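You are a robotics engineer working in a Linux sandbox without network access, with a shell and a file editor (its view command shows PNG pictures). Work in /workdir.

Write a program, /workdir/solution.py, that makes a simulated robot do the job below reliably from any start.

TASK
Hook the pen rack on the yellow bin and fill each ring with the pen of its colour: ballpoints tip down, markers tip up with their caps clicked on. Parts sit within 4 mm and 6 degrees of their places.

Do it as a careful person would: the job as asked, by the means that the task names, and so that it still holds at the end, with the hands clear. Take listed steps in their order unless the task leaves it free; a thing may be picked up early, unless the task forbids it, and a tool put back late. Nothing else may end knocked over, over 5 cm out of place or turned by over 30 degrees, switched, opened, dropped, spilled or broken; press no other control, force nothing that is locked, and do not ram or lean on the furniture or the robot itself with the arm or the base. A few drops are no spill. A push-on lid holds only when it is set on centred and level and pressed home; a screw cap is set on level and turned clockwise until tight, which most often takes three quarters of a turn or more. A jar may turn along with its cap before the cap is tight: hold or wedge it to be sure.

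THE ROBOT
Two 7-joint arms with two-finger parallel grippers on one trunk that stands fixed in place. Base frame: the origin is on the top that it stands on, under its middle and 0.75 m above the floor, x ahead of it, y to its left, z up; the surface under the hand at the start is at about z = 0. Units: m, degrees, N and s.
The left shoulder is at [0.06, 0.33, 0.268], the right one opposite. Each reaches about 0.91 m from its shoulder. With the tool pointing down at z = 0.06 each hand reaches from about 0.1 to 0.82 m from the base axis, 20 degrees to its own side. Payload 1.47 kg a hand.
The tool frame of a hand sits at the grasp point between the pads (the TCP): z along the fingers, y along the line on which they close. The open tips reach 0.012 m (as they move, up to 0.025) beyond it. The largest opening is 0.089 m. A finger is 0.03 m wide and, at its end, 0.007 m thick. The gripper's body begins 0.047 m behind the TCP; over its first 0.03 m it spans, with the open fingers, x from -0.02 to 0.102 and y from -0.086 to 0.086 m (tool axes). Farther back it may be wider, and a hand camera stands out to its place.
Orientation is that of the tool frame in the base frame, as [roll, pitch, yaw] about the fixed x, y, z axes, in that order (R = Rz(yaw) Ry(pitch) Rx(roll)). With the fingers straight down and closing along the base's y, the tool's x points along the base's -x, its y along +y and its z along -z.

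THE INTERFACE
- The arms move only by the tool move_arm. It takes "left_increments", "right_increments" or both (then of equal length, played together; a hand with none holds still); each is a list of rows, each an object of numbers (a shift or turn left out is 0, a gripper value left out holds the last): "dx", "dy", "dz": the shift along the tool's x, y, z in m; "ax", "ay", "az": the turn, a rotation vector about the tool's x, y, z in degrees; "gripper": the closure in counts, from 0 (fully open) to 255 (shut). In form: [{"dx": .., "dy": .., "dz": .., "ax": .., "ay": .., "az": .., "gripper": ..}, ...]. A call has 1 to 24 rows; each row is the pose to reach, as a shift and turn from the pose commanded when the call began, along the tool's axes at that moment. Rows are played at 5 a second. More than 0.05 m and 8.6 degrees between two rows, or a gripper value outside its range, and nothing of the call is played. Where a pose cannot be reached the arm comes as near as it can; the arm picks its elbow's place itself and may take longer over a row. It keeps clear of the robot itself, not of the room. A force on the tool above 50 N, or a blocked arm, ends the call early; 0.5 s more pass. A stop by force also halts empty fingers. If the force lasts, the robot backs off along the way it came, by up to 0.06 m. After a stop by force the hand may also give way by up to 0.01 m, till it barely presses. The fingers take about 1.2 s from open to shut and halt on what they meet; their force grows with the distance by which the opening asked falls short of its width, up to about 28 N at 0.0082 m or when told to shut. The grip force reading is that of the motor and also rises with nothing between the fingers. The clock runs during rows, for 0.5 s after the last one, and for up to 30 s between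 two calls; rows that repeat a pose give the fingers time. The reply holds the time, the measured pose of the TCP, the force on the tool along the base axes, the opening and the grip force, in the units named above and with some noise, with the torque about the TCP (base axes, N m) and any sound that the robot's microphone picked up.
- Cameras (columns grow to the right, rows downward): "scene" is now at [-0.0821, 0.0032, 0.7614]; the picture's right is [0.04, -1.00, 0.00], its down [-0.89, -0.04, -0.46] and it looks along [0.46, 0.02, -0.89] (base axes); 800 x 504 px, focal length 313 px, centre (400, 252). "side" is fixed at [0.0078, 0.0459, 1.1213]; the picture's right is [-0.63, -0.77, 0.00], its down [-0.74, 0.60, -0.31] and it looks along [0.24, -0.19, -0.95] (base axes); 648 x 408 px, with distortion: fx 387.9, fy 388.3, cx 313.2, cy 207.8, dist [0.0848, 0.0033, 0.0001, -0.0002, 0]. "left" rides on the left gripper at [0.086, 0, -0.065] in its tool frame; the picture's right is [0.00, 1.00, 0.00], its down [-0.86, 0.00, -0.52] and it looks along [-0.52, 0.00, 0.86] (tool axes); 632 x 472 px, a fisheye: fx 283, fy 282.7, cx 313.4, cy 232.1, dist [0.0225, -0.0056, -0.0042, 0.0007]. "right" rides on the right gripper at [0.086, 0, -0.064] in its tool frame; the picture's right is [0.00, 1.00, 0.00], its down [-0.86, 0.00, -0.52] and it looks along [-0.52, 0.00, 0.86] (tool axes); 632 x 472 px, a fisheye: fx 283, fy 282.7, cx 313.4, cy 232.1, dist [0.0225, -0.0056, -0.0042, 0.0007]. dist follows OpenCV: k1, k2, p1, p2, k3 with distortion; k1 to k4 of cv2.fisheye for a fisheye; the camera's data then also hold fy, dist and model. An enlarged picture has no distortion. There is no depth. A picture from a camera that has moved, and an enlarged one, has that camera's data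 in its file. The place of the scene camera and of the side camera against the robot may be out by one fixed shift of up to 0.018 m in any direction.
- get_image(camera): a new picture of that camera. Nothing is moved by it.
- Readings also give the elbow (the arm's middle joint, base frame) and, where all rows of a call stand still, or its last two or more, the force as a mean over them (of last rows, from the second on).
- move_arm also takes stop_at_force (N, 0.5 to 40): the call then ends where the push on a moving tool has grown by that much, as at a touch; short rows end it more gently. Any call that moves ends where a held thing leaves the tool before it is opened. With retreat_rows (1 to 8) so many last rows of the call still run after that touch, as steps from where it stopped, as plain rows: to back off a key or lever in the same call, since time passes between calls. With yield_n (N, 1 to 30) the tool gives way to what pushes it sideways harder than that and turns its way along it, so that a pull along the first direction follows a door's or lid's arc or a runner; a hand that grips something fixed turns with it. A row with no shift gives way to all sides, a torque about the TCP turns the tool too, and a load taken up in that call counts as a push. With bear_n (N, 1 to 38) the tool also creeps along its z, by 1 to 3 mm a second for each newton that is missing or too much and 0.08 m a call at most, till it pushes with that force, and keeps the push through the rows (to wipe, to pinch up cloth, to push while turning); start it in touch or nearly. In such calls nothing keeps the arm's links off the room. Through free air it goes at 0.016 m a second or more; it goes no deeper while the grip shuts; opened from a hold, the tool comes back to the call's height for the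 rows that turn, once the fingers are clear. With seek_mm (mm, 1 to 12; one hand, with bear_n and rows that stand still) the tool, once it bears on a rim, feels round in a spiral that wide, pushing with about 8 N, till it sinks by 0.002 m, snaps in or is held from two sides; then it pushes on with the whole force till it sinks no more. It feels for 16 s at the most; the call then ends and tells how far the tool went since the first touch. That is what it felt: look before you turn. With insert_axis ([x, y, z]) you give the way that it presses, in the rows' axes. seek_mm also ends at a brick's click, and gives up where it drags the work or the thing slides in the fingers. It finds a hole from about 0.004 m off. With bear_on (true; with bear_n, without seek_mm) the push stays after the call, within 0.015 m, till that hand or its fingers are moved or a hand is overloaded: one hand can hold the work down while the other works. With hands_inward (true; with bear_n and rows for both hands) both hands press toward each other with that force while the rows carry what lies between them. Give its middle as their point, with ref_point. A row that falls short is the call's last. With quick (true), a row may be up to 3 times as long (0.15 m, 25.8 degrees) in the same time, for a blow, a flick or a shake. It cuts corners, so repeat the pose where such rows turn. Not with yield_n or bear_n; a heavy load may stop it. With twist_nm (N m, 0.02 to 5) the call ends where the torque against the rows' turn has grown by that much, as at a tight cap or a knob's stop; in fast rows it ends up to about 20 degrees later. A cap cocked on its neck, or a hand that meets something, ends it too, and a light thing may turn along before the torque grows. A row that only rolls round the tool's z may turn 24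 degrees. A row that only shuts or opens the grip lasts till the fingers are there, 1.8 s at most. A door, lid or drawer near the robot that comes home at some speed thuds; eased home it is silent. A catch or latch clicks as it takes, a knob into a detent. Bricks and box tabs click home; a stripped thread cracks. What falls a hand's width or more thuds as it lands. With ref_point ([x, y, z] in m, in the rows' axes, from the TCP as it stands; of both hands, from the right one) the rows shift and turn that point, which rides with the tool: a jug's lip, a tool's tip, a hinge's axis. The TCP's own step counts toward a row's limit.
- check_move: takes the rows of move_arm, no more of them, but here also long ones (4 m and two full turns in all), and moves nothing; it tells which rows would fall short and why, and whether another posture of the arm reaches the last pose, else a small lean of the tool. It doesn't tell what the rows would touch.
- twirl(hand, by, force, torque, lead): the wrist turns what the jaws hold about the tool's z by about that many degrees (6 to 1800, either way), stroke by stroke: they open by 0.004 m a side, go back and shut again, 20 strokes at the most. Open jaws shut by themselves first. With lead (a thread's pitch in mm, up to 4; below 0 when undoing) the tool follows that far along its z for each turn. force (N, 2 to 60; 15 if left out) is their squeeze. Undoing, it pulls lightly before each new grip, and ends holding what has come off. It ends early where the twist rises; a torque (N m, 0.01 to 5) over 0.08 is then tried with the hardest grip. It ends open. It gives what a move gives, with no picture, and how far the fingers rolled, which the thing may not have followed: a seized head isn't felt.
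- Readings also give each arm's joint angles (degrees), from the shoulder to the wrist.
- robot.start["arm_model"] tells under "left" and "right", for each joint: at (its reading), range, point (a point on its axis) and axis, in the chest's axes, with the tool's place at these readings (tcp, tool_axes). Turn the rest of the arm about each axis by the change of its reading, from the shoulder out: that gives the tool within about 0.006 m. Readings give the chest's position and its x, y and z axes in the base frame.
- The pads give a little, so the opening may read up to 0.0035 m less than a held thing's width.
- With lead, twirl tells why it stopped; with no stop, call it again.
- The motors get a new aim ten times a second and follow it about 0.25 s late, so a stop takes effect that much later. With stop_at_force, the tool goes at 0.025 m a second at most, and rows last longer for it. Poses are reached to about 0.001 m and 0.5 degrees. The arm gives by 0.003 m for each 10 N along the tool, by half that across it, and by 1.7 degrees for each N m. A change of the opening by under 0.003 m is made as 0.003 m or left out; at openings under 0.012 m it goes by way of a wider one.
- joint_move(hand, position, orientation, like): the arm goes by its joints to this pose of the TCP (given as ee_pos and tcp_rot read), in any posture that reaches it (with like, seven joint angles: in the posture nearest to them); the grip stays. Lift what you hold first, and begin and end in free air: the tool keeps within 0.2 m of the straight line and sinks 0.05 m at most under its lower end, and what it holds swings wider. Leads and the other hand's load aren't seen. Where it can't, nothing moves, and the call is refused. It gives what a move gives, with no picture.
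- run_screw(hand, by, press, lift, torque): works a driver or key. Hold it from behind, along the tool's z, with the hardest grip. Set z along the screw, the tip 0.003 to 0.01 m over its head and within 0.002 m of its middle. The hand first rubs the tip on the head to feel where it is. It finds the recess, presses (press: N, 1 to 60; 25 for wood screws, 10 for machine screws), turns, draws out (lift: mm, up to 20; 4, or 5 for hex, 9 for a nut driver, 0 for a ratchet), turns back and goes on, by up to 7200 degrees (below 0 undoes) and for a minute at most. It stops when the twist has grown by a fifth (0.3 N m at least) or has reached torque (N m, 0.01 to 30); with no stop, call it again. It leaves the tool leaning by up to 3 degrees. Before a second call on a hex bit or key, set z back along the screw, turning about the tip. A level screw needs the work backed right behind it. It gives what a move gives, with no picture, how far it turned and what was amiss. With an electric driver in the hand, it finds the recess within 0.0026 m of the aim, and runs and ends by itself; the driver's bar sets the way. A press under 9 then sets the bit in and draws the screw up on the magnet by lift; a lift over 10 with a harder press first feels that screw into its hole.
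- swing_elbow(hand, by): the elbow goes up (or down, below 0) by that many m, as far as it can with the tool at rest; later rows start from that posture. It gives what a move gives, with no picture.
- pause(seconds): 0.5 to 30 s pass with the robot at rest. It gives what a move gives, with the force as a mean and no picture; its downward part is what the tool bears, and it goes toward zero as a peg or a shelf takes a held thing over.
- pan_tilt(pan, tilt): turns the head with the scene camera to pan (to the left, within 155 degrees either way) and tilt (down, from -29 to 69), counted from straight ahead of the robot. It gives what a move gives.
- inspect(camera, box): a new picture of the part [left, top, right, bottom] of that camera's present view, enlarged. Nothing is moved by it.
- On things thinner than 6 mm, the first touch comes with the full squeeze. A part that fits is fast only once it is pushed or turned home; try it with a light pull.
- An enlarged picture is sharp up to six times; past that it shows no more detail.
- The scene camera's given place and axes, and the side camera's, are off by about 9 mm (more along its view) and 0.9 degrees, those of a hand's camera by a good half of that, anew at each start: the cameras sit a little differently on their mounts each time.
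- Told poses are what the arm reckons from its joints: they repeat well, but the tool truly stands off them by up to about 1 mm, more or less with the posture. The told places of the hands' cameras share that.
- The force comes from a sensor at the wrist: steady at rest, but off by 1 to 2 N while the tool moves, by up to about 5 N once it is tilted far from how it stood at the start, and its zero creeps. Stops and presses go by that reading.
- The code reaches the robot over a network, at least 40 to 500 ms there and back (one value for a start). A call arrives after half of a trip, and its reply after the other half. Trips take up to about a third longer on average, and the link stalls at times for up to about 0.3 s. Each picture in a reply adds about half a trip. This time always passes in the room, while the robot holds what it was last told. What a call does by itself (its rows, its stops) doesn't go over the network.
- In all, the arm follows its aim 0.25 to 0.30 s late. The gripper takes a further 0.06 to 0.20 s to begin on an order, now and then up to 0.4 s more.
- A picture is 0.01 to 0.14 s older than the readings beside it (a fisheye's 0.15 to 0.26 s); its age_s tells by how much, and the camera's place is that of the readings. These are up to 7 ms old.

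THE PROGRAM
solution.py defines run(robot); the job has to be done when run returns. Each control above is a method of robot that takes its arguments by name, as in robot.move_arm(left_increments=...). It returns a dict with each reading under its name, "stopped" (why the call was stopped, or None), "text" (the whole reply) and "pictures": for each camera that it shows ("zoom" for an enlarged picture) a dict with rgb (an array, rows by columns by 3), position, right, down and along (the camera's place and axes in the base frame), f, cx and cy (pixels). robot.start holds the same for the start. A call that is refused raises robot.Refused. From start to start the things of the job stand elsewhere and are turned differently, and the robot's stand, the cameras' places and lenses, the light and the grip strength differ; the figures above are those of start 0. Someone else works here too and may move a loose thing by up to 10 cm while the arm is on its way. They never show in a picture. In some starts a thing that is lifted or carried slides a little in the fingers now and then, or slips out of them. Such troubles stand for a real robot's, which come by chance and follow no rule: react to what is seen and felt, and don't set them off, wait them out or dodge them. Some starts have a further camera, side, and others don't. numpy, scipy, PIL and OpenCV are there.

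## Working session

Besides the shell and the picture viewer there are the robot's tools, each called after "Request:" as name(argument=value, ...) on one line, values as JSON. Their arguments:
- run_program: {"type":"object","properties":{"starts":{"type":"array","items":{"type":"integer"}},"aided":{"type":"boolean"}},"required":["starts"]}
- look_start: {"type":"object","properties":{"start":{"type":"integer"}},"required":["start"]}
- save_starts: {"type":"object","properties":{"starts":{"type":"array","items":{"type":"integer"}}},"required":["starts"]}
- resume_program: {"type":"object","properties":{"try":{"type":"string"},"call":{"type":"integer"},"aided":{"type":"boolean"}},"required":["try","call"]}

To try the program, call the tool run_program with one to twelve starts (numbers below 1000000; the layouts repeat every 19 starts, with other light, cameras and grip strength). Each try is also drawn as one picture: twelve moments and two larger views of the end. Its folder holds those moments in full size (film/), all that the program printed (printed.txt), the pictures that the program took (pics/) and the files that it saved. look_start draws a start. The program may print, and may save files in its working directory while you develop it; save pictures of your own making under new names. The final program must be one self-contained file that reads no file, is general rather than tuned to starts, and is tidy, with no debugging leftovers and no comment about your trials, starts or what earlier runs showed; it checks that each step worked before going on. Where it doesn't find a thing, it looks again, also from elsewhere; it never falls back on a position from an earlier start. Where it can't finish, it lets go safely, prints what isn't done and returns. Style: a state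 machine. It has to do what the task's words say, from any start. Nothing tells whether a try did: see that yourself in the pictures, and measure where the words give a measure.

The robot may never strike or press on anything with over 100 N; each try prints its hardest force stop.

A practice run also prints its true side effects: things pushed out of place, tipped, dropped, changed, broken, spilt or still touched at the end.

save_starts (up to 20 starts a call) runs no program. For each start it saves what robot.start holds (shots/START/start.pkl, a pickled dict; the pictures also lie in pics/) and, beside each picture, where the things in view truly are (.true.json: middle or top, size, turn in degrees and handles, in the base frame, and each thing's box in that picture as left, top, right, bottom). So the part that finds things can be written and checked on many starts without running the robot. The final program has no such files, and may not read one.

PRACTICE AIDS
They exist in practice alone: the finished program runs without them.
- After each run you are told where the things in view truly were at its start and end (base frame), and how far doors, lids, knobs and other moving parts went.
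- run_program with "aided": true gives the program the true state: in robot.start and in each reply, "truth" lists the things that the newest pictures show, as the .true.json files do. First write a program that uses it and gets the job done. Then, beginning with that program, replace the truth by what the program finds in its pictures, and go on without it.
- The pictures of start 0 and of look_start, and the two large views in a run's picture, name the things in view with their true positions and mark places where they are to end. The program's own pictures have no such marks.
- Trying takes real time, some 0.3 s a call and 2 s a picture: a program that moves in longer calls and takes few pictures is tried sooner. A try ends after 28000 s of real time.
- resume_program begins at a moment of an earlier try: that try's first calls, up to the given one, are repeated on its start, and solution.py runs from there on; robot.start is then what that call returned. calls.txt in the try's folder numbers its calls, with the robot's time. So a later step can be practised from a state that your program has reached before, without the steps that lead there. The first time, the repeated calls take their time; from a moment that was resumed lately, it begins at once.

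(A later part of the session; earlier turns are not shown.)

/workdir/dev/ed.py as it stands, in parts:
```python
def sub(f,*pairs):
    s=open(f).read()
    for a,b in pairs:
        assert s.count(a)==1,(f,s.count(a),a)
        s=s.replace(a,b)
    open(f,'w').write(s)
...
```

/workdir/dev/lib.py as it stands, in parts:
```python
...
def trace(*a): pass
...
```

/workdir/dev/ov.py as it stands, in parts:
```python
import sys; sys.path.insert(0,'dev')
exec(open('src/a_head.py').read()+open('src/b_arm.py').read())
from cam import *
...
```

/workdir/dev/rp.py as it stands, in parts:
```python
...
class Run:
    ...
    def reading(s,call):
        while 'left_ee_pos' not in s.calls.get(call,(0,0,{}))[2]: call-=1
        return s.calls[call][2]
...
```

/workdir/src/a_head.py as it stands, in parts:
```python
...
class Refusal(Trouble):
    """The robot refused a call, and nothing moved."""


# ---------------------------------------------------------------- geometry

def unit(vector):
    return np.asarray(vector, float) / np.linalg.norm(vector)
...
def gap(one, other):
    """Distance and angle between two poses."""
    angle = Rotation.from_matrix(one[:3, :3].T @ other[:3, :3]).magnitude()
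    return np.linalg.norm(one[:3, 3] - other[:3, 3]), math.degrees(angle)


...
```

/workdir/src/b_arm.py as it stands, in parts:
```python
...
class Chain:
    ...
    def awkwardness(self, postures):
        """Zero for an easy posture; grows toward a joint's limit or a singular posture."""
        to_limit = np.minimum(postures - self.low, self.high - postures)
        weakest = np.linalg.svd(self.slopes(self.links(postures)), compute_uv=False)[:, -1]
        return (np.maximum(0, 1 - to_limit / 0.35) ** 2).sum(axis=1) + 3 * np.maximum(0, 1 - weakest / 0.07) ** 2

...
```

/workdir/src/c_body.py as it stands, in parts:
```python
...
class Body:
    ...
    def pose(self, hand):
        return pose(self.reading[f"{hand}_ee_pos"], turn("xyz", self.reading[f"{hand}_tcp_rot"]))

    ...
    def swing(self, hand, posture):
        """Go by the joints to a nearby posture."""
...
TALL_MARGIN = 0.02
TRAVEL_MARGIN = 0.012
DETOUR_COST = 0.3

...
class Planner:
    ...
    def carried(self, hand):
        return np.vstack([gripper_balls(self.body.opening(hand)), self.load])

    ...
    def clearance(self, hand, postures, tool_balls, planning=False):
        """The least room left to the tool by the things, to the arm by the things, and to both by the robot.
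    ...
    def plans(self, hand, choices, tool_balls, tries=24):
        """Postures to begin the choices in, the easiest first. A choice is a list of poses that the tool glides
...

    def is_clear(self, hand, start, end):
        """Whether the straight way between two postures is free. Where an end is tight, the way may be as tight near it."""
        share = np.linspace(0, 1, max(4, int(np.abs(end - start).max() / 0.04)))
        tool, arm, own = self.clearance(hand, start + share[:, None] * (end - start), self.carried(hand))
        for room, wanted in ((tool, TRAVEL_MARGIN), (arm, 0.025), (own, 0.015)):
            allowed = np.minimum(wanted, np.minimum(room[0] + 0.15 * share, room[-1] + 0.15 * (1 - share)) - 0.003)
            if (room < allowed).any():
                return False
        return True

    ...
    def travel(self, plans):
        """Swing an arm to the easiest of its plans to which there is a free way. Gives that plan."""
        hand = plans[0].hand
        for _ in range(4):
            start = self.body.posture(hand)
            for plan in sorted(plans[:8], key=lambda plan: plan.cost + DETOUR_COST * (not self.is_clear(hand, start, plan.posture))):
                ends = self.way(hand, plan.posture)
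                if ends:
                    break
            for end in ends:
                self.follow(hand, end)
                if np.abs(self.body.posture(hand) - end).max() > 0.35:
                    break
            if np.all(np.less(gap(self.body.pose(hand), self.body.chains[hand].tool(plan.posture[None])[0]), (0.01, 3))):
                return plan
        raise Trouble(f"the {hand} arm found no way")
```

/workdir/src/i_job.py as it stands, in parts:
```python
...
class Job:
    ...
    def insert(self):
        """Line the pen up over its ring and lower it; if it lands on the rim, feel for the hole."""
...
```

```bash
cd /workdir; sed -n 301,640p src/i_job.py
```

```text
            self.undone.append(self.todo.pop(0))
        if not self.todo:
            return self.finish
        self.thing, self.focus = self.things[self.todo[0]], self.bin[:3, 3]
        return self.find

    def find(self):
        """Take the best sighting of the thing; without a good one, look from elsewhere and ask for less."""
        self.rest = None
        self.sighting = self.table.best(self.thing.name, SURE - 0.04 * self.looks)
        if self.sighting:
            return self.approach
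        if self.looks >= MOST_LOOKS:
            print(f"{self.thing.name}: not found")
            return self.give_up
        self.looks += 1
        spot = self.table.next_to_see(self.focus)
        trace("look at", spot)
        picture = self.look_from([pose(spot + 0.33 * UP, fingers_down(yaw, -12)) for yaw in range(0, 360, 45)])
        if picture:
            self.table.note(self.showing(picture), self.todo)
        return self.find

    def approach(self):
        """Bring the hand that suits best over the sighting."""
        self.rest = self.sighting.pose
        self.furnish()
        transfers = self.transfers([self.rest])
        trace("sighting", self.sighting.pose, self.sighting.worth, transfers and (transfers[0].cost, transfers[0].hand, transfers[0].choice[1].kind))
        if self.may_wait() and (not transfers or transfers[0].choice[1].kind in ("rake", "pinch")):
            return self.put_off
        if not transfers and self.nudge_needed() is not None:
            return self.nudge
        if not transfers:
            self.table.doubt(self.thing.name, self.sighting)
            return self.find
        _, self.grip = self.move(transfers)
        self.attempt = self.hand, self.grip.kind
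        return self.examine

    def put_off(self):
        """Take the others of its sort first: one of them may lie in the way."""
        self.waited.add(self.thing.name)
        self.todo.insert(len(self.fellows()), self.todo.pop(0))
        return self.choose

    def nudge(self):
        """There is no room for the hand between the thing and the bin: take the bin by a wall and slide it a little."""
        body, shift = self.body, self.nudge_needed()
        self.setbacks += 1
        plans = [plan for hand in HANDS for plan in self.planner.plans(hand, wall_paths(self.bin), gripper_balls(WALL_OPENING))]
        if not plans:
            raise Trouble("the bin is in the way and out of reach")
        choice = self.move(sorted(plans, key=lambda plan: plan.cost))
        if not self.see_bin(self.eyes.look(self.hand)):
            return self.relocate
        above, *_, tool = wall_paths(self.bin)[choice]
        body.go(self.hand, above, opening=WALL_OPENING)
        body.go(self.hand, tool, stride=0.008, stop_at_force=5)
        if not 0.002 < body.set_opening(self.hand, 0) < 0.016:
            raise Trouble("the bin's wall is not in the fingers")
        body.glide(self.hand, shifted(tool, shift), stride=0.004, stop_at_force=8)
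        shift = (body.pose(self.hand) - tool)[:3, 3] * [1, 1, 0]
        self.nudged, self.bin, self.rack = self.nudged + shift, shifted(self.bin, shift), shifted(self.rack, shift)
        body.set_opening(self.hand, WALL_OPENING)
        body.go(self.hand, shifted(above, shift), stride=0.02)
        self.see_bin(self.eyes.look(self.hand))
        return self.find

    def examine(self):
        """Make sure from close by that it is the thing, measure how it rests and settle on a grip."""
        name, middle = self.thing.name, self.table.middle(self.thing.name, self.sighting)
        fresh = self.table.note(self.showing(self.eyes.look(self.hand)), self.todo)[name]
        near = [sighting for sighting in fresh if np.linalg.norm(self.table.middle(name, sighting) - middle) < 0.04]
        found = 0
        if near:
            self.rest, found = self.fit_rest(self.showing(self.eyes.look(self.hand, carry(near[0].pose, self.thing.surround))), near[0].pose)
            trace("match", near[0].match)
        if not near or min(found, near[0].match) < 0.6 - 0.08 * self.table.doubts(name, self.sighting):
            self.table.doubt(name, self.sighting)
            self.focus = middle
            return self.find
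        self.table.confirm(self.thing, self.rest)
        self.furnish()
        grips = [grip for grips in grips_for(self.thing, self.rest) for grip in grips if grip.kind == self.grip.kind]
        paths = [[self.body.aims[self.hand]] + grip_path(self.rest, grip) for grip in grips]
        plans = self.planner.plans(self.hand, paths, grip_balls(self.grip, self.margin() - 0.001), tries=1) if grips else []
        if not plans or np.linalg.norm(carry(self.rest, self.thing.middle) - middle) > 0.03:
            self.setbacks += 1
            return self.find if self.setbacks < MOST_SETBACKS else self.give_up
        self.grip = grips[min(plans, key=lambda plan: plan.cost + grips[plan.choice].cost).choice]
        trace("grip", self.grip, self.grip.tool)
        return self.grasp

    def grasp(self):
        """Come down gently, feel for the table if the thing is flat on it, and shut the fingers."""
        body, hand = self.body, self.hand
        _, above, _, tool = pick_path(self.rest @ self.grip.tool)
        body.go(hand, above, opening=self.grip.opening)
        if self.thing.name == "rack" or is_upright(self.rest):
            body.go(hand, tool, stride=0.005, stop_at_force=6)
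        else:
            body.go(hand, tool @ pose([0, 0, -0.007]), stride=0.005, stop_at_force=6)
            body.glide(hand, tool @ pose([0, 0, 0.005]), stride=0.002, stop_at_force=3)
            growth = 0 if self.grip.kind == "rake" else fingertip_reach(self.thing.width) - fingertip_reach(self.grip.opening)
            level = body.pose(hand)[2, 3] - tool[2, 3] + TIP_GAP + growth
            trace("touch", level)
            if level > 0.003:
                raise Trouble("the fingers came down on something")
            self.rest, tool = shifted(self.rest, UP * level), shifted(tool, UP * level)
            body.go(hand, tool, rest=1)
        if self.grip.kind == "rake":
            return self.drag
        body.set_opening(hand, 0)
        self.check_hold()
        self.held = in_pads(tool, body.pose(hand), self.rest)
        self.table.vacate(self.thing, self.rest)
        self.placed.pop(self.thing.name, None)
        return self.lift

    def drag(self):
        """Draw the thing over the table into the open, and leave it there."""
        body, hand = self.body, self.hand
        drawn, above = rake_path(body.aims[hand])
        body.glide(hand, shifted(drawn, UP * 0.0005), stride=0.005, stop_at_force=6)
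        self.table.confirm(self.thing, shifted(self.rest, (body.pose(hand)[:3, 3] - (self.rest @ self.grip.tool)[:3, 3]) * [1, 1, 0]))
        body.go(hand, above, stride=0.02)
        self.setbacks += 1
        return self.find

    def lift(self):
        tool = self.body.aims[self.hand]
        self.vacated.setdefault(self.thing.name, self.rest)
        self.body.go(self.hand, pick_path(tool)[0], stride=0.02)
        self.check_hold()
        return self.bring

    def bring(self):
        """Carry the thing to where the camera sees its home."""
        self.furnish()
        plans = [] if self.grip.kind in DETOURS else self.deliveries(self.hand, self.held)
        trace("deliveries", plans[:3])
        if not plans:
            self.failures[self.hand, self.grip.kind] += 3
            self.setbacks += 1
            return self.set_down
        self.azimuth = self.move(plans)
        self.attempt = self.side(self.hand, self.azimuth)
        self.check_hold()
        return self.hook if self.thing.name == "rack" else self.press if self.thing.sort == "cap" else self.insert

    def set_down(self):
        """Lay the thing down where something lay before, if possible so that it can be taken home from there."""
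        body, hand = self.body, self.hand
        self.furnish()
        tilt = pose((0, 0, 0), turn("z", -bearing(self.rest[:3, 1]) + 90)) @ pose(UP * self.rest[2, 3], self.rest[:3, :3])
        rests = [level_pose(*carry(place, self.things[name].middle)[:2], 0, bearing(place[:3, 1]) - 90 + yaw) @ pose(-carry(tilt, self.thing.middle) * [1, 1, 0]) @ tilt
                 for name, place in self.vacated.items() if name == self.thing.name or self.things[name].sort != "cap"
                 for yaw in range(0, 360, 45 if name == "rack" else 180)]
        plans = self.planner.plans(hand, [pick_path(rest @ self.grip.tool) for rest in rests], gripper_balls(self.grip.opening))
        if not plans:
            raise Trouble("there is no place to put it down")
        onward = self.transfers([rests[choice] for choice in {plan.choice for plan in plans}])
        plans = [plan._replace(cost=plan.cost + next((way.cost for way in onward if way.choice[0] is rests[plan.choice]), 2 * SET_DOWN_COST)) for plan in plans]
        rest = rests[self.move(sorted(plans, key=lambda plan: plan.cost))]
        trace("set down", rest, min(plan.cost for plan in plans))
        view, above, _, tool = pick_path(rest @ self.grip.tool)
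        body.go(hand, above)
        body.glide(hand, shifted(tool, -UP * 0.004), stride=0.004, stop_at_force=3)
        self.check_hold()
        body.rise(hand, 0.001)
        self.table.confirm(self.thing, rest)
        self.held = None
        body.set_opening(hand, self.grip.opening)
        body.go(hand, view, stride=0.02)
        return self.find if self.setbacks < MOST_SETBACKS else self.give_up

    def relocate(self):
        """The bin is not where it was: look for it, or for the rack on it, from here and then from above."""
        self.setbacks += 1
        above = [pose(self.bin[:3, 3] + 0.1 * heading(yaw + 180) + 0.42 * UP, fingers_down(yaw)) for yaw in range(0, 360, 45)]
        for look in (lambda: self.eyes.look(self.hand), lambda: self.look_from(above)):
            picture = look()
            if picture is None:
                continue
            picture = self.showing(picture, "rack")
            if "rack" not in self.placed:
                try:
                    self.find_bin([picture])
                    return self.resume()
                except Trouble:
                    continue
            for sighting in PaintMap(picture).search(self.things["rack"]):
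                if sighting.pose[2, 3] > 0.1 and self.fit_rack(picture, sighting.pose, 0.008):
                    return self.resume()
        raise Trouble("the bin is not to be seen")

    def hook(self):
        """Lower the rack into the bin, draw it against the back wall and let it down over the rim."""
        body, hand = self.body, self.hand
        picture = self.eyes.look(hand)
        self.fit_hold(picture, (0.005, 0.001, 0.003, 0.4, 3, 0.4), 0.01)
        if not self.fit_bin(self.showing(picture, "bin")):
            return self.relocate
        seat = self.feel_in(self.home())
        back = -0.004
        drawn, eased, down = (seat @ pose([along, 0, up]) @ inverse(self.held) for along, up in ((back, 0.012), (back + 0.001, 0.012), (back + 0.001, -0.004)))
        body.go(hand, drawn, stride=0.003, rest=1)
        body.go(hand, eased, rest=1)
        body.glide(hand, down, stride=0.003, stop_at_force=5)
        self.check_hold()
        trace("height", self.held_pose()[2, 3] - seat[2, 3])
        if self.held_pose()[2, 3] - seat[2, 3] > 0.0025:
            raise Trouble("it did not go down on the bin")
        self.rack = seat @ pose([back, 0, 0])
        return self.let_go

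    def insert(self):
        """Line the pen up over its ring and lower it; if it lands on the rim, feel for the hole."""
        body, hand = self.body, self.hand
        picture = self.eyes.look(hand, np.vstack([carry(self.held_pose(), self.thing.surround), carry(self.rack, Rack.surround)]))
        if not self.fit_rack(picture, self.rack, 0.008):
            return self.relocate
        if self.fit_hold(picture):
            self.setbacks += 1
            return self.bring
        for stop in self.path_home(self.azimuth, self.held)[1:4]:
            body.go(hand, stop)
        if not self.fit_rack(self.eyes.look(hand, self.hole() + circle(np.zeros(3), 0.07, 8)[:, :3]), self.rack, 0.003):
            raise Trouble("its ring is not to be seen")
        self.settle(shifted(self.path_home(self.azimuth, self.held)[3], -UP * 0.003))
        body.glide(hand, shifted(body.aims[hand], -UP * (Rack.depth + HOVER + 0.002)), stride=0.003, stop_at_force=4)
        trace("depth", self.hole() - self.held_pose()[:3, 3])
        if self.hole()[2] - self.held_pose()[2, 3] < Rack.depth / 2:
            self.check_hold()
            body.play(hand, [{}] * 2, bear_n=4, seek_mm=4, insert_axis=(-body.pose(hand)[2, :3]).tolist())
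            body.aims[hand] = body.pose(hand)
            trace("depth after seek", self.hole() - self.held_pose()[:3, 3])
        self.check_hold()
        if self.hole()[2] - self.held_pose()[2, 3] < Rack.depth / 2:
            raise Trouble("it did not go into its ring")
        return self.let_go

    def press(self):
        """Line the cap up over its marker's nib, and press harder and harder until it snaps on."""
        body, hand = self.body, self.hand
        marker = self.things[self.thing.name.split()[0]]
        for stop, doubt in ((0, 0.008), (1, 0.003)):
            body.go(hand, self.path_home(self.azimuth, self.held)[stop])
            picture = self.eyes.look(hand, np.vstack([carry(self.held_pose(), self.thing.surround), carry(self.rack, Rack.surround)]))
            if not self.fit_rack(picture, self.rack, doubt):
                return self.relocate
            self.fit_hold(picture)
            place, found = fit([self.showing(picture, marker.name)], marker.outline, self.marker(), (0, 0.0007, 0.0007, 0, 2, 2), 0.008, pose([0.035, 0, 0]))
            trace("marker", place, found, carry(place, (0.136, 0, 0)))
            if found > 0.5:
                self.placed[marker.name] = inverse(self.rack) @ place
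        self.settle(standing(carry(self.marker(), (marker.length, 0, 0)) + UP * 0.004, self.azimuth) @ inverse(self.held))
        home, idle = standing(self.home()[:3, 3], self.azimuth) @ inverse(self.held), body.force(hand)[2]
        for beyond in np.arange(0.009, 0.035, 0.003):
            reply = body.glide(hand, shifted(home, -UP * beyond), stride=0.003, stop_at_force=PRESS_FORCE)
            trace("pressed", self.held_pose()[:3, 3] - self.home()[:3, 3], body.force(hand), reply.get("heard"))
            if reply.get("heard") or body.force(hand)[2] - idle > PRESS_FORCE or self.held_pose()[2, 3] - self.home()[2, 3] > 0.012:
                break
        self.check_hold()
        if not reply.get("heard") and self.held_pose()[2, 3] - self.home()[2, 3] > 0.005:
            raise Trouble("it did not go on its marker")
        body.glide(hand, shifted(home, UP * (body.pose(hand)[2, 3] - home[2, 3])), stride=0.005)
        return self.let_go

    def let_go(self):
        """Open the fingers a little and draw them off."""
        body, hand = self.body, self.hand
        body.rise(hand, 0.0005)
        body.set_opening(hand, self.thing.width + RELEASE_WIDER)
        self.held = None
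        self.placed[self.thing.name] = inverse(self.rack) @ (self.rack if self.thing.name == "rack" else self.home())
        for stop in way_out(body.aims[hand], self.thing):
            body.go(hand, stop, stride=gap(body.aims[hand], stop)[0] / 2.9)
        return self.check

    def check(self):
        """See that the thing sits where it belongs."""
        name = self.thing.name
        if name == "rack":
            picture = self.eyes.look(self.hand)
            place, found = fit([picture], self.thing.outline, self.rack, (0.005, 0.005, 0.005, 1, 1, 3), 0.01)
            self.fit_bin(self.showing(picture, "bin"))
            self.rack = level_pose(*place[:2, 3], Rack.seat[2, 3], bearing(place[:3, 0]))
        else:
            picture = self.eyes.look(self.hand, np.vstack([carry(self.home(), self.thing.surround), carry(self.rack, Rack.surround)]))
            if not self.fit_rack(picture, self.rack, 0.008):
                return self.relocate
            place, found = fit([self.showing(picture, name)], self.thing.outline, self.home(), (0.002, 0.001, 0.001, 0, 2, 2), 0.006, pose([0.035, 0, 0]))
        trace("check", inverse(self.home()) @ place, found)
        if found < (0.3 if self.thing.sort == "ballpoint" else 0.5) or gap(self.home(), place)[0] > 0.008:
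            raise Trouble("it is not to be seen in its place")
        self.todo.pop(0)
        return self.choose

    def recover(self):
        """Rise clear, and go on from what is in the fingers."""
        body, hand = self.body, self.hand
        if self.thing is None:
            return self.report if self.setbacks >= 3 else self.finish if not self.todo else self.survey
        if self.held is None or body.opening(hand) < self.thing.width - 0.004:
            self.focus = body.pose(hand)[:3, 3]
            if self.held is not None:
                self.held = None
                self.table.forget(self.thing.name)
                self.looks = 0
            body.set_opening(hand, self.thing.width + OPEN_WIDER)
        if body.pose(hand)[2, 3] < 0.28:
            body.rise(hand, max(0.065, 0.16 - body.pose(hand)[2, 3]), stride=0.015)
        if self.setbacks >= MOST_SETBACKS:
            return self.give_up if self.held is None else self.set_down
        if self.held is not None:
            return self.bring
        self.placed.pop(self.thing.name, None)
        return self.relocate if np.linalg.norm((self.focus - self.bin[:3, 3])[:2]) < 0.2 else self.find

    def give_up(self):
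        self.undone.append(self.todo.pop(0))
        return self.choose

    def finish(self):
        self.furnish()
        for hand in HANDS:
            self.park(hand)
        return self.report

    def report(self):
        left = self.undone + self.todo
        print(f"Not done: {', '.join(left)}." if left else "The rack is on the bin and all pens are in it.")


def run(robot):
    job = Job(robot)
    job.run(job.survey)
```

```bash
cd /workdir; cat dev/build.py exp/harness.py dev/rp.py dev/ed.py dev/tr.sh; ls runs | tail -20; ls dev
```

```text
"""build.py [--resume RUN CALL [STATE]] [--stop EXPR] [--exp FILE]"""
import sys,glob,pickle,zlib,base64,argparse
sys.path.insert(0,'dev')
from logs import load
ap=argparse.ArgumentParser(); ap.add_argument('--resume',nargs='+'); ap.add_argument('--stop'); ap.add_argument('--exp'); ap.add_argument('--first'); a=ap.parse_args()
src=''.join(open(f).read() for f in sorted(glob.glob('src/*.py')))+open('exp/harness.py').read()
res=None
if a.resume:
    run,call=a.resume[0],int(a.resume[1]); f=open(f'runs/{run}/states.pkl','rb'); S=[]
    while True:
        try: S.append(pickle.load(f))
        except EOFError: break
    S=[s for s in S if s[0]==call and (len(a.resume)<3 or s[1]==a.resume[2])]
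    n,name,data=S[0]; start=pickle.load(open(f'runs/{run}/log.pkl','rb'))[2]
    import cv2
    start['pictures']={k:dict(p,rgb=cv2.imdecode(p['rgb'],1).shape) for k,p in start['pictures'].items()}
    res=base64.b85encode(zlib.compress(pickle.dumps((n,name,data,start)))).decode(); print('resume at',n,name)
src+=f"\n\nRESUME = {res!r}\nFIRST = {a.first!r}\nEXPERIMENT = None\nSTOP = {'lambda job, state: '+a.stop if a.stop else None}\n"
if a.exp: src+=open(a.exp).read()
open('solution.py','w').write(src); compile(src,'solution.py','exec')


# ================================================================ development harness
import base64, os, pickle, time, traceback, zlib
np.set_printoptions(precision=4, suppress=True, linewidth=200)
DEV = {}


def short(a):
    if isinstance(a, np.ndarray) and a.shape == (4, 4):
        return f"<{np.round(a[:3, 3] * 1000, 1)} rv{np.round(Rotation.from_matrix(a[:3, :3]).as_rotvec(degrees=True), 1)} yaw{bearing(a[:3, 0]):.1f}>"
    if isinstance(a, (float, np.floating)):
        return f"{a:.4f}"
    if isinstance(a, tuple) and hasattr(a, "_fields"):
        return "(" + " ".join(f"{k}={short(v)}" for k, v in zip(a._fields, a) if k not in ("posture", "tool")) + ")"
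    if isinstance(a, list):
        return "[" + " ".join(map(short, a)) + "]"
    return str(a)


def plain(x):
    if isinstance(x, tuple) and hasattr(x, "_fields"):
        return ("NT", type(x).__name__, [plain(v) for v in x])
    if isinstance(x, (Bin, Rack, Round)):
        return ("THING", x.name)
    if isinstance(x, cKDTree):
        return ("TREE", np.array(x.data))
    if isinstance(x, Counter):
        return x
    if isinstance(x, dict):
        return {k: plain(v) for k, v in x.items()}
    if isinstance(x, list):
        return [plain(v) for v in x]
    return x


def rich(x, things):
    if isinstance(x, tuple) and len(x) and isinstance(x[0], str):
        if x[0] == "NT":
            return globals()[x[1]](*[rich(v, things) for v in x[2]])
        if x[0] == "THING":
            return things[x[1]]
        if x[0] == "TREE":
            return cKDTree(x[1])
    if isinstance(x, dict) and not isinstance(x, Counter):
        return {k: rich(v, things) for k, v in x.items()}
    if isinstance(x, list):
        return [rich(v, things) for v in x]
    return x


SKIP = ("overview", "body", "planner", "eyes", "things", "table", "robot", "chains", "views", "reading", "random")


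def snapshot(job):
    return {part: plain({k: v for k, v in vars(o).items() if k not in SKIP}) for part, o in
            (("job", job), ("body", job.body), ("planner", job.planner), ("eyes", job.eyes), ("table", job.table))}


def restore(job, data):
    for part, o in (("job", job), ("body", job.body), ("planner", job.planner), ("eyes", job.eyes), ("table", job.table)):
        vars(o).update(rich(data[part], job.things))


def trace(*a):
    if "robot" not in DEV:
        return
    r = DEV["robot"]
    if a[0] == "STATE":
        job, state = a[1:]
        line = f"--- {r.n} t={job.body.reading['time']:.0f} real={time.time() - DEV['t0']:.0f} {state.__name__} {job.thing.name if job.thing else ''} {job.hand}"
        pickle.dump((r.n, state.__name__, snapshot(job)), DEV["states"])
        DEV["states"].flush()
        if DEV.get("stop") and DEV["stop"](job, state.__name__):
            raise StopIteration
    else:
        line = f"    {r.n} " + " ".join(short(x) for x in a)
    print(line, file=DEV["trace"], flush=True)


class Logged:
    def __init__(self, robot, start=None, n=0):
        self._r = robot
        self.Refused = robot.Refused
        self.start = start or robot.start
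        self.file = open("log.pkl", "wb")
        self.n = n
        self.dump("start", {}, self.start)

    def dump(self, name, args, reply):
        r = dict(reply, n=self.n)
        r["pictures"] = {k: dict(p, rgb=cv2.imencode(".jpg", p["rgb"], [cv2.IMWRITE_JPEG_QUALITY, 97, cv2.IMWRITE_JPEG_SAMPLING_FACTOR, cv2.IMWRITE_JPEG_SAMPLING_FACTOR_444])[1]) for k, p in (reply.get("pictures") or {}).items()}
        pickle.dump((name, args, r), self.file)
        self.file.flush()

    def __getattr__(self, name):
        def call(**args):
            try:
                reply = getattr(self._r, name)(**args)
            except self.Refused as e:
                self.n += 1
                self.dump(name, args, {"refused": str(e)})
                raise
            self.n += 1
            self.dump(name, args, reply)
            if reply.get("stopped"):
                trace("stopped", reply["stopped"])
            return reply
        return call


_print = print


def print(*a, **k):
    _print(*a, **k)
    if "file" not in k and "trace" in DEV:
        _print("!!!", *a, file=DEV["trace"], flush=True)


def run(robot):
    DEV.update(trace=open("trace.txt", "w"), states=open("states.pkl", "wb"), t0=time.time(), stop=STOP)
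    if RESUME:
        n, name, data, start = pickle.loads(zlib.decompress(base64.b85decode(RESUME)))
        start["pictures"] = {k: dict(p, rgb=np.zeros(p["rgb"], np.uint8)) for k, p in start["pictures"].items()}
        logged = DEV["robot"] = Logged(robot, start, n)
        job = Job(logged)
        restore(job, data)
        job.body.reading = robot.start if "left_ee_pos" in robot.start else logged.pause(seconds=0.5)
        first = getattr(job, FIRST or name)
    else:
        job = Job(DEV.setdefault("robot", Logged(robot)))
        first = job.survey
    try:
        EXPERIMENT(job) if EXPERIMENT else job.run(first)
    except StopIteration:
        pass
    except Exception:
        print(traceback.format_exc())
    print(f"sim {job.body.reading['time']:.0f} s, real {time.time() - DEV['t0']:.0f} s, calls {DEV['robot'].n}")
import sys,glob; sys.path.insert(0,'dev')
from lib import *
_h=open('exp/harness.py').read(); exec(_h[:_h.index('def trace(')])
def overlay(p,items,pad=15,size=520,gain=1.2,around=None,dot=1):
    """items: list of (points, frame, colour)"""
    pxs=[(p.project(carry(F,pts[:,:3])),p.shows(carry(F,pts[:,:3])),c) for pts,F,c in items]
    al=np.vstack([q[p.frames(carry(F,pts[:,:3]))] for (q,_,_),(pts,F,c) in zip(pxs,items)]) if around is None else p.project(around)
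    if around is False or not len(al): al=np.array([[0,0],[2000,2000]])
    lo=np.maximum(al.min(0)-pad,0).astype(int); hi=np.minimum(al.max(0)+pad,p.data['rgb'].shape[1::-1]).astype(int)
    im=bright(p.data['rgb'][lo[1]:hi[1],lo[0]:hi[0]],gain,0.8); s=size/max(im.shape[:2]); im=cv2.resize(im,None,fx=s,fy=s,interpolation=cv2.INTER_CUBIC)
    for px,sh,c in pxs:
        for q,v in zip(px,sh): cv2.circle(im,tuple(np.rint(((q-lo+0.5)*s-0.5)*8).astype(int).clip(-30000,30000)),int(dot*8),c if v else (90,90,90),-1,cv2.LINE_AA,3)
    return im
MAG,GRN,CYA=(255,0,255),(0,255,0),(255,255,0)
class Run:
    def __init__(s,name):
        s.name=os.path.basename(glob.glob(f'runs/{name}*')[0]); s.k=int(s.name.split('start')[-1].split('_')[0]); s.L=load(s.name); s.start=s.L[0][2]
        s.calls={r.get('n',-1):(n,a,r) for n,a,r in s.L}; s.S=[]; f=open(f'runs/{s.name}/states.pkl','rb')
        s.mounts=None
        while True:
            try: s.S.append(pickle.load(f))
            except EOFError: break
    def recal(s):
        st=pickle.load(open(f'shots/{s.k}/start.pkl','rb')) if s.start['pictures']['left']['rgb'].max()==0 else s.start; E=Eyes(None)
        for h in HANDS: E.calibrate(h,st['pictures'][h])
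        s.mounts=E.mounts; return s
    def reading(s,call):
        while 'left_ee_pos' not in s.calls.get(call,(0,0,{}))[2]: call-=1
        return s.calls[call][2]
    def job(s,call,after=False):
        st=[x for x in s.S if x[0]>=call][0] if after else [x for x in s.S if x[0]<call or x is s.S[0]][-1]
        J=Job(Fake(s.start)); restore(J,st[2]); J.body.reading=s.reading(call); J.state=st[1]
        if s.mounts: J.eyes.mounts=s.mounts
        return J
    def pic(s,call):
        J=s.job(call); n,a,r=s.calls[call]; c=a['camera']
        p=Picture(list(r['pictures'].values())[0],J.body.pose(c)@J.eyes.mounts[c] if c in HANDS else None,J.eyes.blinds()); p.truth=r.get('truth'); p.J=J; p.cam=c; p.call=call; p.k=s.k
        return p
    def pics(s,state=None,name=None):
        out=[]
        for c,(n,a,r) in s.calls.items():
            if n in('get_image','inspect') and r.get('pictures'):
                st=[x for x in s.S if x[0]<c or x is s.S[0]][-1]; th=st[2]['job']['thing']
                if (state is None or st[1] in state.split()) and (name is None or (th and th[1] in name.split(','))): out.append(c)
        return out
def outl(p,thing,F): return thing.outline(carry(inverse(F),p.eye))
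def sub(f,*pairs):
    s=open(f).read()
    for a,b in pairs:
        assert s.count(a)==1,(f,s.count(a),a)
        s=s.replace(a,b)
    open(f,'w').write(s)
def between(f,a,b,new):
    s=open(f).read(); assert s.count(a)==1,(a,s.count(a)); i=s.index(a); j=s.index(b,i+1); open(f,'w').write(s[:i]+new+s[j:])
#!/bin/bash
grep -v " swing " runs/$1*/trace.txt | sed -e 's/: the force on the tool changed by.*//' -e 's/  */ /g' -e 's/(worth=[^)]*)//' | cut -c1-${W:-170} | awk -v a=${2:-0} -v b=${3:-99999} '{n=($1=="---")?$2:($1=="!!!"?n:$1)} n>=a&&n<=b'
015_start1
016_start1
017_start1
018_start1
019_start2
020_start2
021_start2
022_start2
023_start2
024_start1
025_start1
026_start7
026_start8
027_start7
027_start8
028_start3
028_start4
029_start3
030_start4
030_start9
ba.py
ba2.py
binx.py
build.py
build.sh
cal006.pkl
cam.py
diag.py
diag2.py
ed.py
ev.py
f1.txt
f2.txt
feas.py
fing.pkl
fing.py
fing2.py
fing3.py
fing4.py
fing5.py
hold.py
hue.pkl
hue.py
hue2.py
hue3.py
ins.py
kin0.py
lib.py
libx.py
logs.py
m.png
m1.png
m2.png
m3.png
mktruth.py
mont.py
ov.py
rp.py
swings.py
t1.py
t10.py
t11.py
t12.py
t2.py
t3.py
t4.py
t5.py
t6.py
t7.py
t8.py
t9.py
tall.pkl
tall.py
tight.py
tr.sh
truth.pkl
v.py
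wb.py
```

```bash
cd /workdir; cat dev/hold.py dev/ins.py dev/ev.py; cat dev/feas.py | head -70
```

```text
import sys; sys.path.insert(0,'dev')
from ins import *
def cases(names):
    for name in names:
        R=Run(name)
        for c0,c1,c2 in inserts(R):
            down=[c for c in range(c1,c2+1) if 'stop_at_force' in R.calls[c][1]][-1]
            cs=[c for c in range(c1,down) if R.calls[c][0]=='inspect']
            J=R.job(cs[0]); M=true_mid(R,J,range(c1,down)); 
            yield R,cs,M.mean(0)
if __name__=='__main__':
  ims=[]
  for R,cs,mid in cases(sys.argv[1:]):
    p=R.pic(cs[0]); J=p.J; tool=J.body.pose(J.hand); pads=inverse(J.held)@pose([0,0,0.018])
    F,found=fit([J.showing(p,J.thing.name)],J.thing.outline,tool@J.held,(0.002,0.0005,0.002,0,3,0.4),0.008,pads)
    D=inverse(tool@J.held)@F; m=carry(inverse(J.held),mid)-J.thing.middle
    print(R.name,cs[0],J.thing.name.ljust(7),'true',np.round(m*1000,1),'fit mid',np.round((carry(D,J.thing.middle)-J.thing.middle)*1000,1),'tip',np.round(D[:3,3]*1000,1),'rv',np.round(Rotation.from_matrix(D[:3,:3]).as_rotvec(degrees=True),1),round(found,2))
    ims.append(overlay(p,[(outl(p,J.thing,tool@J.held),tool@J.held,GRN),(outl(p,J.thing,F),F,MAG)],size=700,pad=30))
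  pickle.dump(ims,open('/tmp/ims.pkl','wb'))
"""true hold of pens (dithered truth) against the believed one, and the true miss over the ring"""
import sys; sys.path.insert(0,'dev')
from rp import *
def true_rack(r):
    t=[t for t in r.get('truth') or [] if t['name']=='pen rack']
    return t and level_pose(*t[0]['centre'][:2],0.114,t[0]['yaw'])@pose([0.0095,0,0])
def inserts(R):
    for i,s in enumerate(R.S):
        if s[1]=='insert' and R.S[i+1][1]=='let_go':
            c0=[x[0] for x in R.S[:i] if x[1]=='lift'][-1]
            yield c0,s[0],R.S[i+1][0]
def true_mid(R,J,calls):
    """the pen's middle in the tool's frame"""
    out=[]
    for c in calls:
        n,a,r=R.calls[c]
        if 'left_ee_pos' not in r or not r.get('truth'): continue
        T=pose(r[J.hand+'_ee_pos'],turn('xyz',r[J.hand+'_tcp_rot']))
        P=[carry(inverse(T),t['centre']) for t in r['truth'] if t['name'] in('ballpoint pen','chart marker','permanent marker')]
        P=[p for p in P if np.linalg.norm(p-carry(J.held,J.thing.middle))<0.02]
        if P: out.append(P[0])
    return np.array(out)
if __name__=='__main__':
  for name in sys.argv[1:]:
    R=Run(name)
    for c0,c1,c2 in inserts(R):
        J=R.job(c2,after=True)
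        down=[c for c in range(c1,c2+1) if 'stop_at_force' in R.calls[c][1]][-1]
        M=true_mid(R,J,range(c1,down)); m=carry(inverse(J.held),M.mean(0))
        Tr=true_rack(R.calls[down-1][2]); T=R.reading(down-1); T=pose(T[J.hand+'_ee_pos'],turn('xyz',T[J.hand+'_tcp_rot']))@J.held
        e=T[:3,:3].T@(carry(Tr,Rack.holes[J.thing.name])-J.hole())
        print(R.name,down,J.thing.name.ljust(7),J.hand[0],'true mid in believed frame',np.round(m*1000,1),'true hole - believed',np.round(e[1:]*1000,1),'miss',np.round((m-e)[1:]*1000,1),'SEEK' if down<c2 else '')
"""ev.py RUN...: events from truth: things that moved while not held, slides of held things, final tilts"""
import sys; sys.path.insert(0,'dev')
from rp import *
for name in sys.argv[1:]:
    R=Run(name); last=None; print('==',R.name)
    for c,(n,a,r) in R.calls.items():
        for t in r.get('truth') or []:
            if t['name']=='parts bin':
                k=(t['centre'],t['yaw'],t['tilt'])
                if last is None or np.linalg.norm(np.subtract(k[0],last[0]))>0.004: print('bin',c,n,k); last=k
    T={}
    for c,(n,a,r) in R.calls.items():
        for t in r.get('truth') or []:
            if 'pen button' in t['name']: T[t['name']]=t['axis']
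    print({k.split()[0]:round(math.degrees(math.asin(min(1,np.hypot(*v[:2])))),1) for k,v in T.items()})
import sys; sys.path.insert(0,'dev')
from rp import *
def truepose(TH,n,k):
    x,y,a=TRUTH[k%19][n]; return level_pose(x,y,0,a)@TH[n].patterns[0].rest
def setup(k):
    s=pickle.load(open(f'shots/{k}/start.pkl','rb')); J=Job(Fake(s)); b=J.body; TH=J.things
    def swing(hand,posture):
        T=b.chains[hand].tool(posture[None])[0]; b.reading=dict(b.reading); b.reading[hand+'_joint angles']=np.degrees(posture); b.reading[hand+'_ee_pos']=T[:3,3]; b.reading[hand+'_tcp_rot']=Rotation.from_matrix(T[:3,:3]).as_euler('xyz',degrees=True); b.aims[hand]=T; J.swings+=1
    b.swing=swing; J.swings=0
    J.eyes.look=lambda *a,**k:None; J.eyes.calibrate=lambda *a:True; J.table.note=lambda *a:None
    J.survey()
    J.bin=truepose(TH,'bin',k); J.planner.seen_around=J.bin[:3,3]
    J.planner.avoid(carry(J.bin,pickle.load(open('dev/tall.pkl','rb'))))
    for n in J.todo: J.table.sightings[n]=[Sighting(1,1,0.001,truepose(TH,n,k))]
    return J
def jump(J,T):
    b=J.body; q,ok=b.chains[J.hand].solve(T,b.posture(J.hand)[None]); b.swing(J.hand,q[0]); J.swings-=1
if __name__=='__main__':
  for k in map(int,sys.argv[1:]):
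    J=setup(k); b=J.body; out=[]; t=time.time(); J.rack=J.bin@Rack.seat
    b.go=lambda h,T,**k: jump(J,T); b.glide=b.go; b.rise=lambda *a,**k:None; b.set_opening=lambda *a:None; J.check_hold=lambda:None
    st=J.choose
    if os.environ.get('FROM'):
        J.azimuth=0
        while J.todo[0]!=os.environ['FROM']:
            J.thing=J.things[J.todo[0]]; J.placed[J.todo[0]]=inverse(J.rack)@J.home(); J.todo.pop(0)
    if os.environ.get('TR'):
        import lib; lib.Job.run.__globals__['trace']=lambda *a: a[0] in ('sighting','set down') and print('   ',*map(short,a))
    while st.__name__ not in('finish','report'):
        n=st.__name__; tag=J.thing and J.thing.name[:3]+'C'*(J.thing.sort=='cap')
        try:
            if n=='examine':
                J.held=None if J.grip.kind=='rake' else inverse(J.grip.tool); b.reading[J.hand+'_gripper_width']=J.thing.width; J.table.vacate(J.thing,J.rest); jump(J,J.rest@J.grip.tool)
                out.append(f"{tag}:{J.hand[0]}{str(J.grip.kind).replace(' ','')}"+(f"{np.degrees(np.arccos(-J.grip.tool[2,2])):.0f}" if J.grip.kind=='rake' else ''))
                st=J.drag if J.grip.kind=='rake' else J.lift
            elif n in('hook','insert','press'):
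                if n!='hook': out[-1]+=f'@{wrap(J.azimuth-bearing(J.rack[:3,0])):.0f}'
                P=J.path_home(J.azimuth,J.held)
                for T in P+way_out(P[-1],J.thing): jump(J,T)
                J.held=None; J.placed[J.thing.name]=inverse(J.rack)@J.home(); J.todo.pop(0); st=J.choose
            elif n=='nudge':
                sh=J.nudge_needed(); P=[plan for hand in HANDS for plan in J.planner.plans(hand, wall_paths(J.bin), gripper_balls(WALL_OPENING))]; out.append(f'NUDGE{len(P)}'); J.move(sorted(P,key=lambda p:p.cost)); J.nudged=J.nudged+sh; J.bin=shifted(J.bin,sh); J.rack=shifted(J.rack,sh); J.setbacks+=1; st=J.find
            elif n=='find' and (not J.table.best(J.thing.name,SURE) or J.setbacks>4): out.append(tag+':NONE'); st=J.give_up
            else:
                if n in('put_off','set_down'): out.append(tag+':'+n.upper())
                st=st()
        except Trouble as e: out.append(f'{tag}[{e}]'); J.held=None; st=J.give_up
    print(k,' '.join(out),J.swings,round(time.time()-t),flush=True)
```

```bash
cd /workdir; cat > /tmp/e1.py <<'EOF'
import sys; sys.path.insert(0,'dev')
from ed import *
sub('src/c_body.py',("TRAVEL_MARGIN = 0.012\n","TRAVEL_MARGINS = (0.03, 0.012)\nMOST_BULGE = 0.02\n"))
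s=open('src/c_body.py').read(); i=s.index("    def is_clear(self")
open('src/c_body.py','w').write(s[:i]+'''    def is_clear(self, hand, start, end, margin):
        """Whether the straight way between two postures is free. Where an end is tight, the way may be as tight near it."""
        length = np.abs(end - start).max()
        along = np.linspace(0, length, max(4, int(length / 0.04)))
        tool, arm, own = self.clearance(hand, np.linspace(start, end, len(along)), self.carried(hand))
        for room, wanted in ((tool, margin), (arm, margin + 0.012), (own, 0.015)):
            allowed = np.minimum(wanted, np.minimum(room[0] + 0.075 * along, room[-1] + 0.075 * along[::-1]) - 0.003)
            if (room < allowed).any():
                return False
        return True

    def way(self, hand, goal, margin):
        """Postures that lead to the goal, if any do: the shortest free chain among random ones between here and there."""
        chain, start = self.body.chains[hand], self.body.posture(hand)
        if self.is_clear(hand, start, goal, margin):
            return [goal]
        shares = self.random.uniform(-0.3, 1.3, (1500, 1)).clip(0, 1)
        vias = (start + shares * (goal - start) + self.random.normal(0, 1, (1500, 7)) * self.random.uniform(0.1, 0.8, (1500, 1))).clip(chain.low, chain.high)
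        tool, arm, own = self.clearance(hand, vias, self.carried(hand))
        vias = vias[(tool > margin + 0.02) & (arm > margin + 0.03) & (own > 0.025) & (chain.tool(vias)[:, 2, 3] < 0.65) & (chain.awkwardness(vias) < 1.5)]
        stops = np.vstack([start, goal, vias[:250]])
        lengths = np.linalg.norm((stops[:, None] - stops) * [1, 1, 1, 1, 0.7, 0.7, 0.3], axis=2)
        lengths, free = lengths + 0.15 * lengths ** 2 + 0.6, set()
        for _ in range(300):
            toward = dijkstra(lengths, indices=1, return_predecessors=True)[1]
            route = [0]
            while toward[route[-1]] >= 0:
                route.append(toward[route[-1]])
            if route[-1] != 1:
                break
            for leg in zip(route, route[1:]):
                if leg not in free and not self.is_clear(hand, *stops[list(leg)], margin):
                    lengths[leg] = lengths[leg[::-1]] = np.inf
                    break
                free.add(leg)
            else:
                return list(stops[route[1:]])
        return []

    def route(self, plans):
        """The easiest of an arm's plans to which there is a free way, and that way. A narrow one is the last resort."""
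        hand = plans[0].hand
        start = self.body.posture(hand)
        for margin in TRAVEL_MARGINS:
            for plan in sorted(plans[:8], key=lambda plan: plan.cost + DETOUR_COST * (not self.is_clear(hand, start, plan.posture, margin)))[:4]:
                ends = self.way(hand, plan.posture, margin)
                if ends:
                    trace("route", margin, len(ends))
                    return plan, ends
        raise NoWay(f"the {hand} arm found no way")

    def follow(self, hand, end, longest=1.3):
        """Swing straight to a posture, in stretches so short and so nearly straight that the arm has to keep to them."""
        start = self.body.posture(hand)
        track = self.body.chains[hand].tool(np.linspace(start, end, 21))[:, :3, 3]
        bulge = np.linalg.norm(track - np.linspace(track[0], track[-1], 21), axis=1).max()
        count = math.ceil(max(np.abs(end - start)[:6].max() / longest, math.sqrt(bulge / MOST_BULGE), 0.5))
        for posture in np.linspace(start, end, 1 + count)[1:]:
            try:
                self.body.swing(hand, posture)
                trace("swing", hand, np.round(np.degrees(self.body.posture(hand) - posture)), self.body.reading["time"])
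            except Refusal:
                trace("refused", np.round(np.degrees(self.body.posture(hand))), np.round(np.degrees(posture)))
                if longest < 0.2:
                    raise
                self.follow(hand, posture, longest / 3)
            if np.abs(self.body.posture(hand) - posture).max() > 0.35:
                return False
        return True

    def travel(self, plans):
        """Swing an arm to one of its plans, and plan anew where it strays. Gives that plan."""
        hand = plans[0].hand
        for _ in range(4):
            plan, ends = self.route(plans)
            all(self.follow(hand, end) for end in ends)
            if np.all(np.less(gap(self.body.pose(hand), self.body.chains[hand].tool(plan.posture[None])[0]), (0.01, 3))):
                return plan
        raise NoWay(f"the {hand} arm did not keep to its way")
''')
sub('src/a_head.py',('''    """The robot refused a call, and nothing moved."""
''','''    """The robot refused a call, and nothing moved."""


class NoWay(Trouble):
    """An arm could not get to where it was wanted; it rests in free air."""
'''))
sub('src/c_body.py',('''            all(self.follow(hand, end) for end in ends)
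''','''            for end in ends:
                if not self.follow(hand, end):
                    break
'''),("so nearly straight that the arm has to keep to them.\"\"\"","so nearly straight that the arm has to keep to them.\n        Gives whether it did.\"\"\""))
EOF
python3 /tmp/e1.py; cat dev/lib.py | head -40; cat dev/swings.py; grep -h swing runs/030_start4/trace.txt | head -20
```

```text
import sys,pickle,os; sys.path.insert(0,'dev')
exec(''.join(open(f).read() for f in sorted(__import__('glob').glob('src/*.py'))))
from cam import bright
from mont import mont
from logs import load
def trace(*a): pass
TRUTH=pickle.load(open('dev/truth.pkl','rb'))
class Fake:
    def __init__(s,start): s.start=start
def start_pictures(k,cams=('scene','left','right')):
    s=pickle.load(open(f'shots/{k}/start.pkl','rb')); b=Body(Fake(s)); E=Eyes(b); out=[]
    for c in cams:
        if c in HANDS: E.calibrate(c,s['pictures'][c])
        out.append(Picture(s['pictures'][c],b.pose(c)@E.mounts[c] if c in HANDS else None,E.blinds())); out[-1].cam=c; out[-1].k=k
    return out
def run_pictures(run):
    L=load(run); b=Body(Fake(L[0][2])); E=Eyes(b); out=[]
    for h in HANDS: E.calibrate(h,L[0][2]['pictures'][h])
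    for i,(n,a,r) in enumerate(L):
        if 'left_ee_pos' in r: b.reading=r
        if n in('get_image','inspect'):
            c=a['camera']; p=Picture(list(r['pictures'].values())[0],b.pose(c)@E.mounts[c] if c in HANDS else None,E.blinds())
            p.cam=c; p.k=int(run.split('start')[-1]); p.call=i; p.truth=r.get('truth'); p.reading=b.reading; p.tool=b.pose(c) if c in HANDS else None; out.append(p)
    return out
def crop(p,F,xr,yr,res=0.0007,gain=1.3):
    x=np.arange(*xr,res); y=np.arange(*yr,res)[::-1]; X=np.stack(np.broadcast_arrays(x[None],y[:,None],0.),-1)
    return bright(255*p.sample(carry(F,X))**(1/GAMMA),gain,0.8)
import sys; sys.path.insert(0,'dev')
from rp import *
rows=[]
for name in sys.argv[1:]:
    R=Run(name); B=Body(Fake(R.start)); prev=None; pn=None
    for c,(n,a,r) in R.calls.items():
        if n=='joint_move' and prev is not None:
            h=a['hand']; q0=np.radians(prev[h+'_joint angles']); q1=np.radians(r.get(h+'_joint angles',a['like']))
            P=B.chains[h].tool(np.linspace(q0,q1,30))[:,:3,3]; d=P[-1]-P[0]; s=np.clip((P-P[0])@d/(d@d+1e-9),0,1)
            dev=np.linalg.norm(P-P[0]-s[:,None]*d,axis=1).max(); sink=min(P[0,2],P[-1,2])-P[:,2].min()
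            rows.append((name,c,pn,np.degrees(np.abs(q1-q0)).max(),np.degrees(np.abs(q1-q0)[:4]).max(),np.linalg.norm(np.diff(P,axis=0),axis=1).sum(),dev,sink,r['time']-prev['time'] if 'time' in r else -1))
        if 'left_ee_pos' in r: prev=r
        pn=n
for r in sorted(rows,key=lambda r:-r[6]):
    if r[2]=='joint_move' or r[6]>0.17 or r[-1]<0: print(r[0],r[1],r[2],*[f'{x:.2f}' for x in r[3:]])
    1 swing left [ 1.  0. -1. -0. -0.  0.  0.] 2.4000
    2 swing left [ 1. -0. -0.  0. -0.  0.  0.] 4.8000
    3 swing right [ 0. -0. -0. -0. -0.  0.  0.] 7.2000
    4 swing right [ 1. -1. -1. -0. -1.  0.  1.] 9.5000
    6 swing right [ 1. -0. -1.  0. -1.  0.  1.] 13.9000
    7 swing right [-1. -0.  0.  0.  0. -0. -1.] 16.7000
    10 swing right [-0.  0.  0. -0. -0.  0.  0.] 20.0000
    13 swing right [ 1.  0. -1. -0. -0.  0.  0.] 23.3000
    16 swing right [-1.  0.  1. -0.  0.  0.  0.] 26.8000
    19 swing right [ 0.  0. -0. -1.  0.  0. -0.] 44.3000
    28 swing right [-1. -0.  1.  0.  0. -0. -1.] 63.5000
    43 swing right [-4.  0.  4. -0. -0.  0.  0.] 88.4000
    54 swing right [-0.  0.  0. -0.  0.  0.  0.] 107.1000
    55 swing right [-1.  1.  1. -0. -1.  1.  0.] 109.4000
    73 swing right [ 1.  0. -1.  0. -0. -0. -0.] 141.2000
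    74 swing right [ 2. -0. -2. -0. -0.  0.  0.] 144.1000
    75 swing right [ 1. -1. -0.  0. -1.  0.  1.] 146.9000
    76 swing left [-1.  0.  1. -0.  0.  0.  0.] 149.7000
    77 swing left [-1. -0.  1. -0. -1.  1.  0.] 151.7000
    78 swing left [ 0. -0. -0.  0.  0.  1. -0.] 153.8000
```

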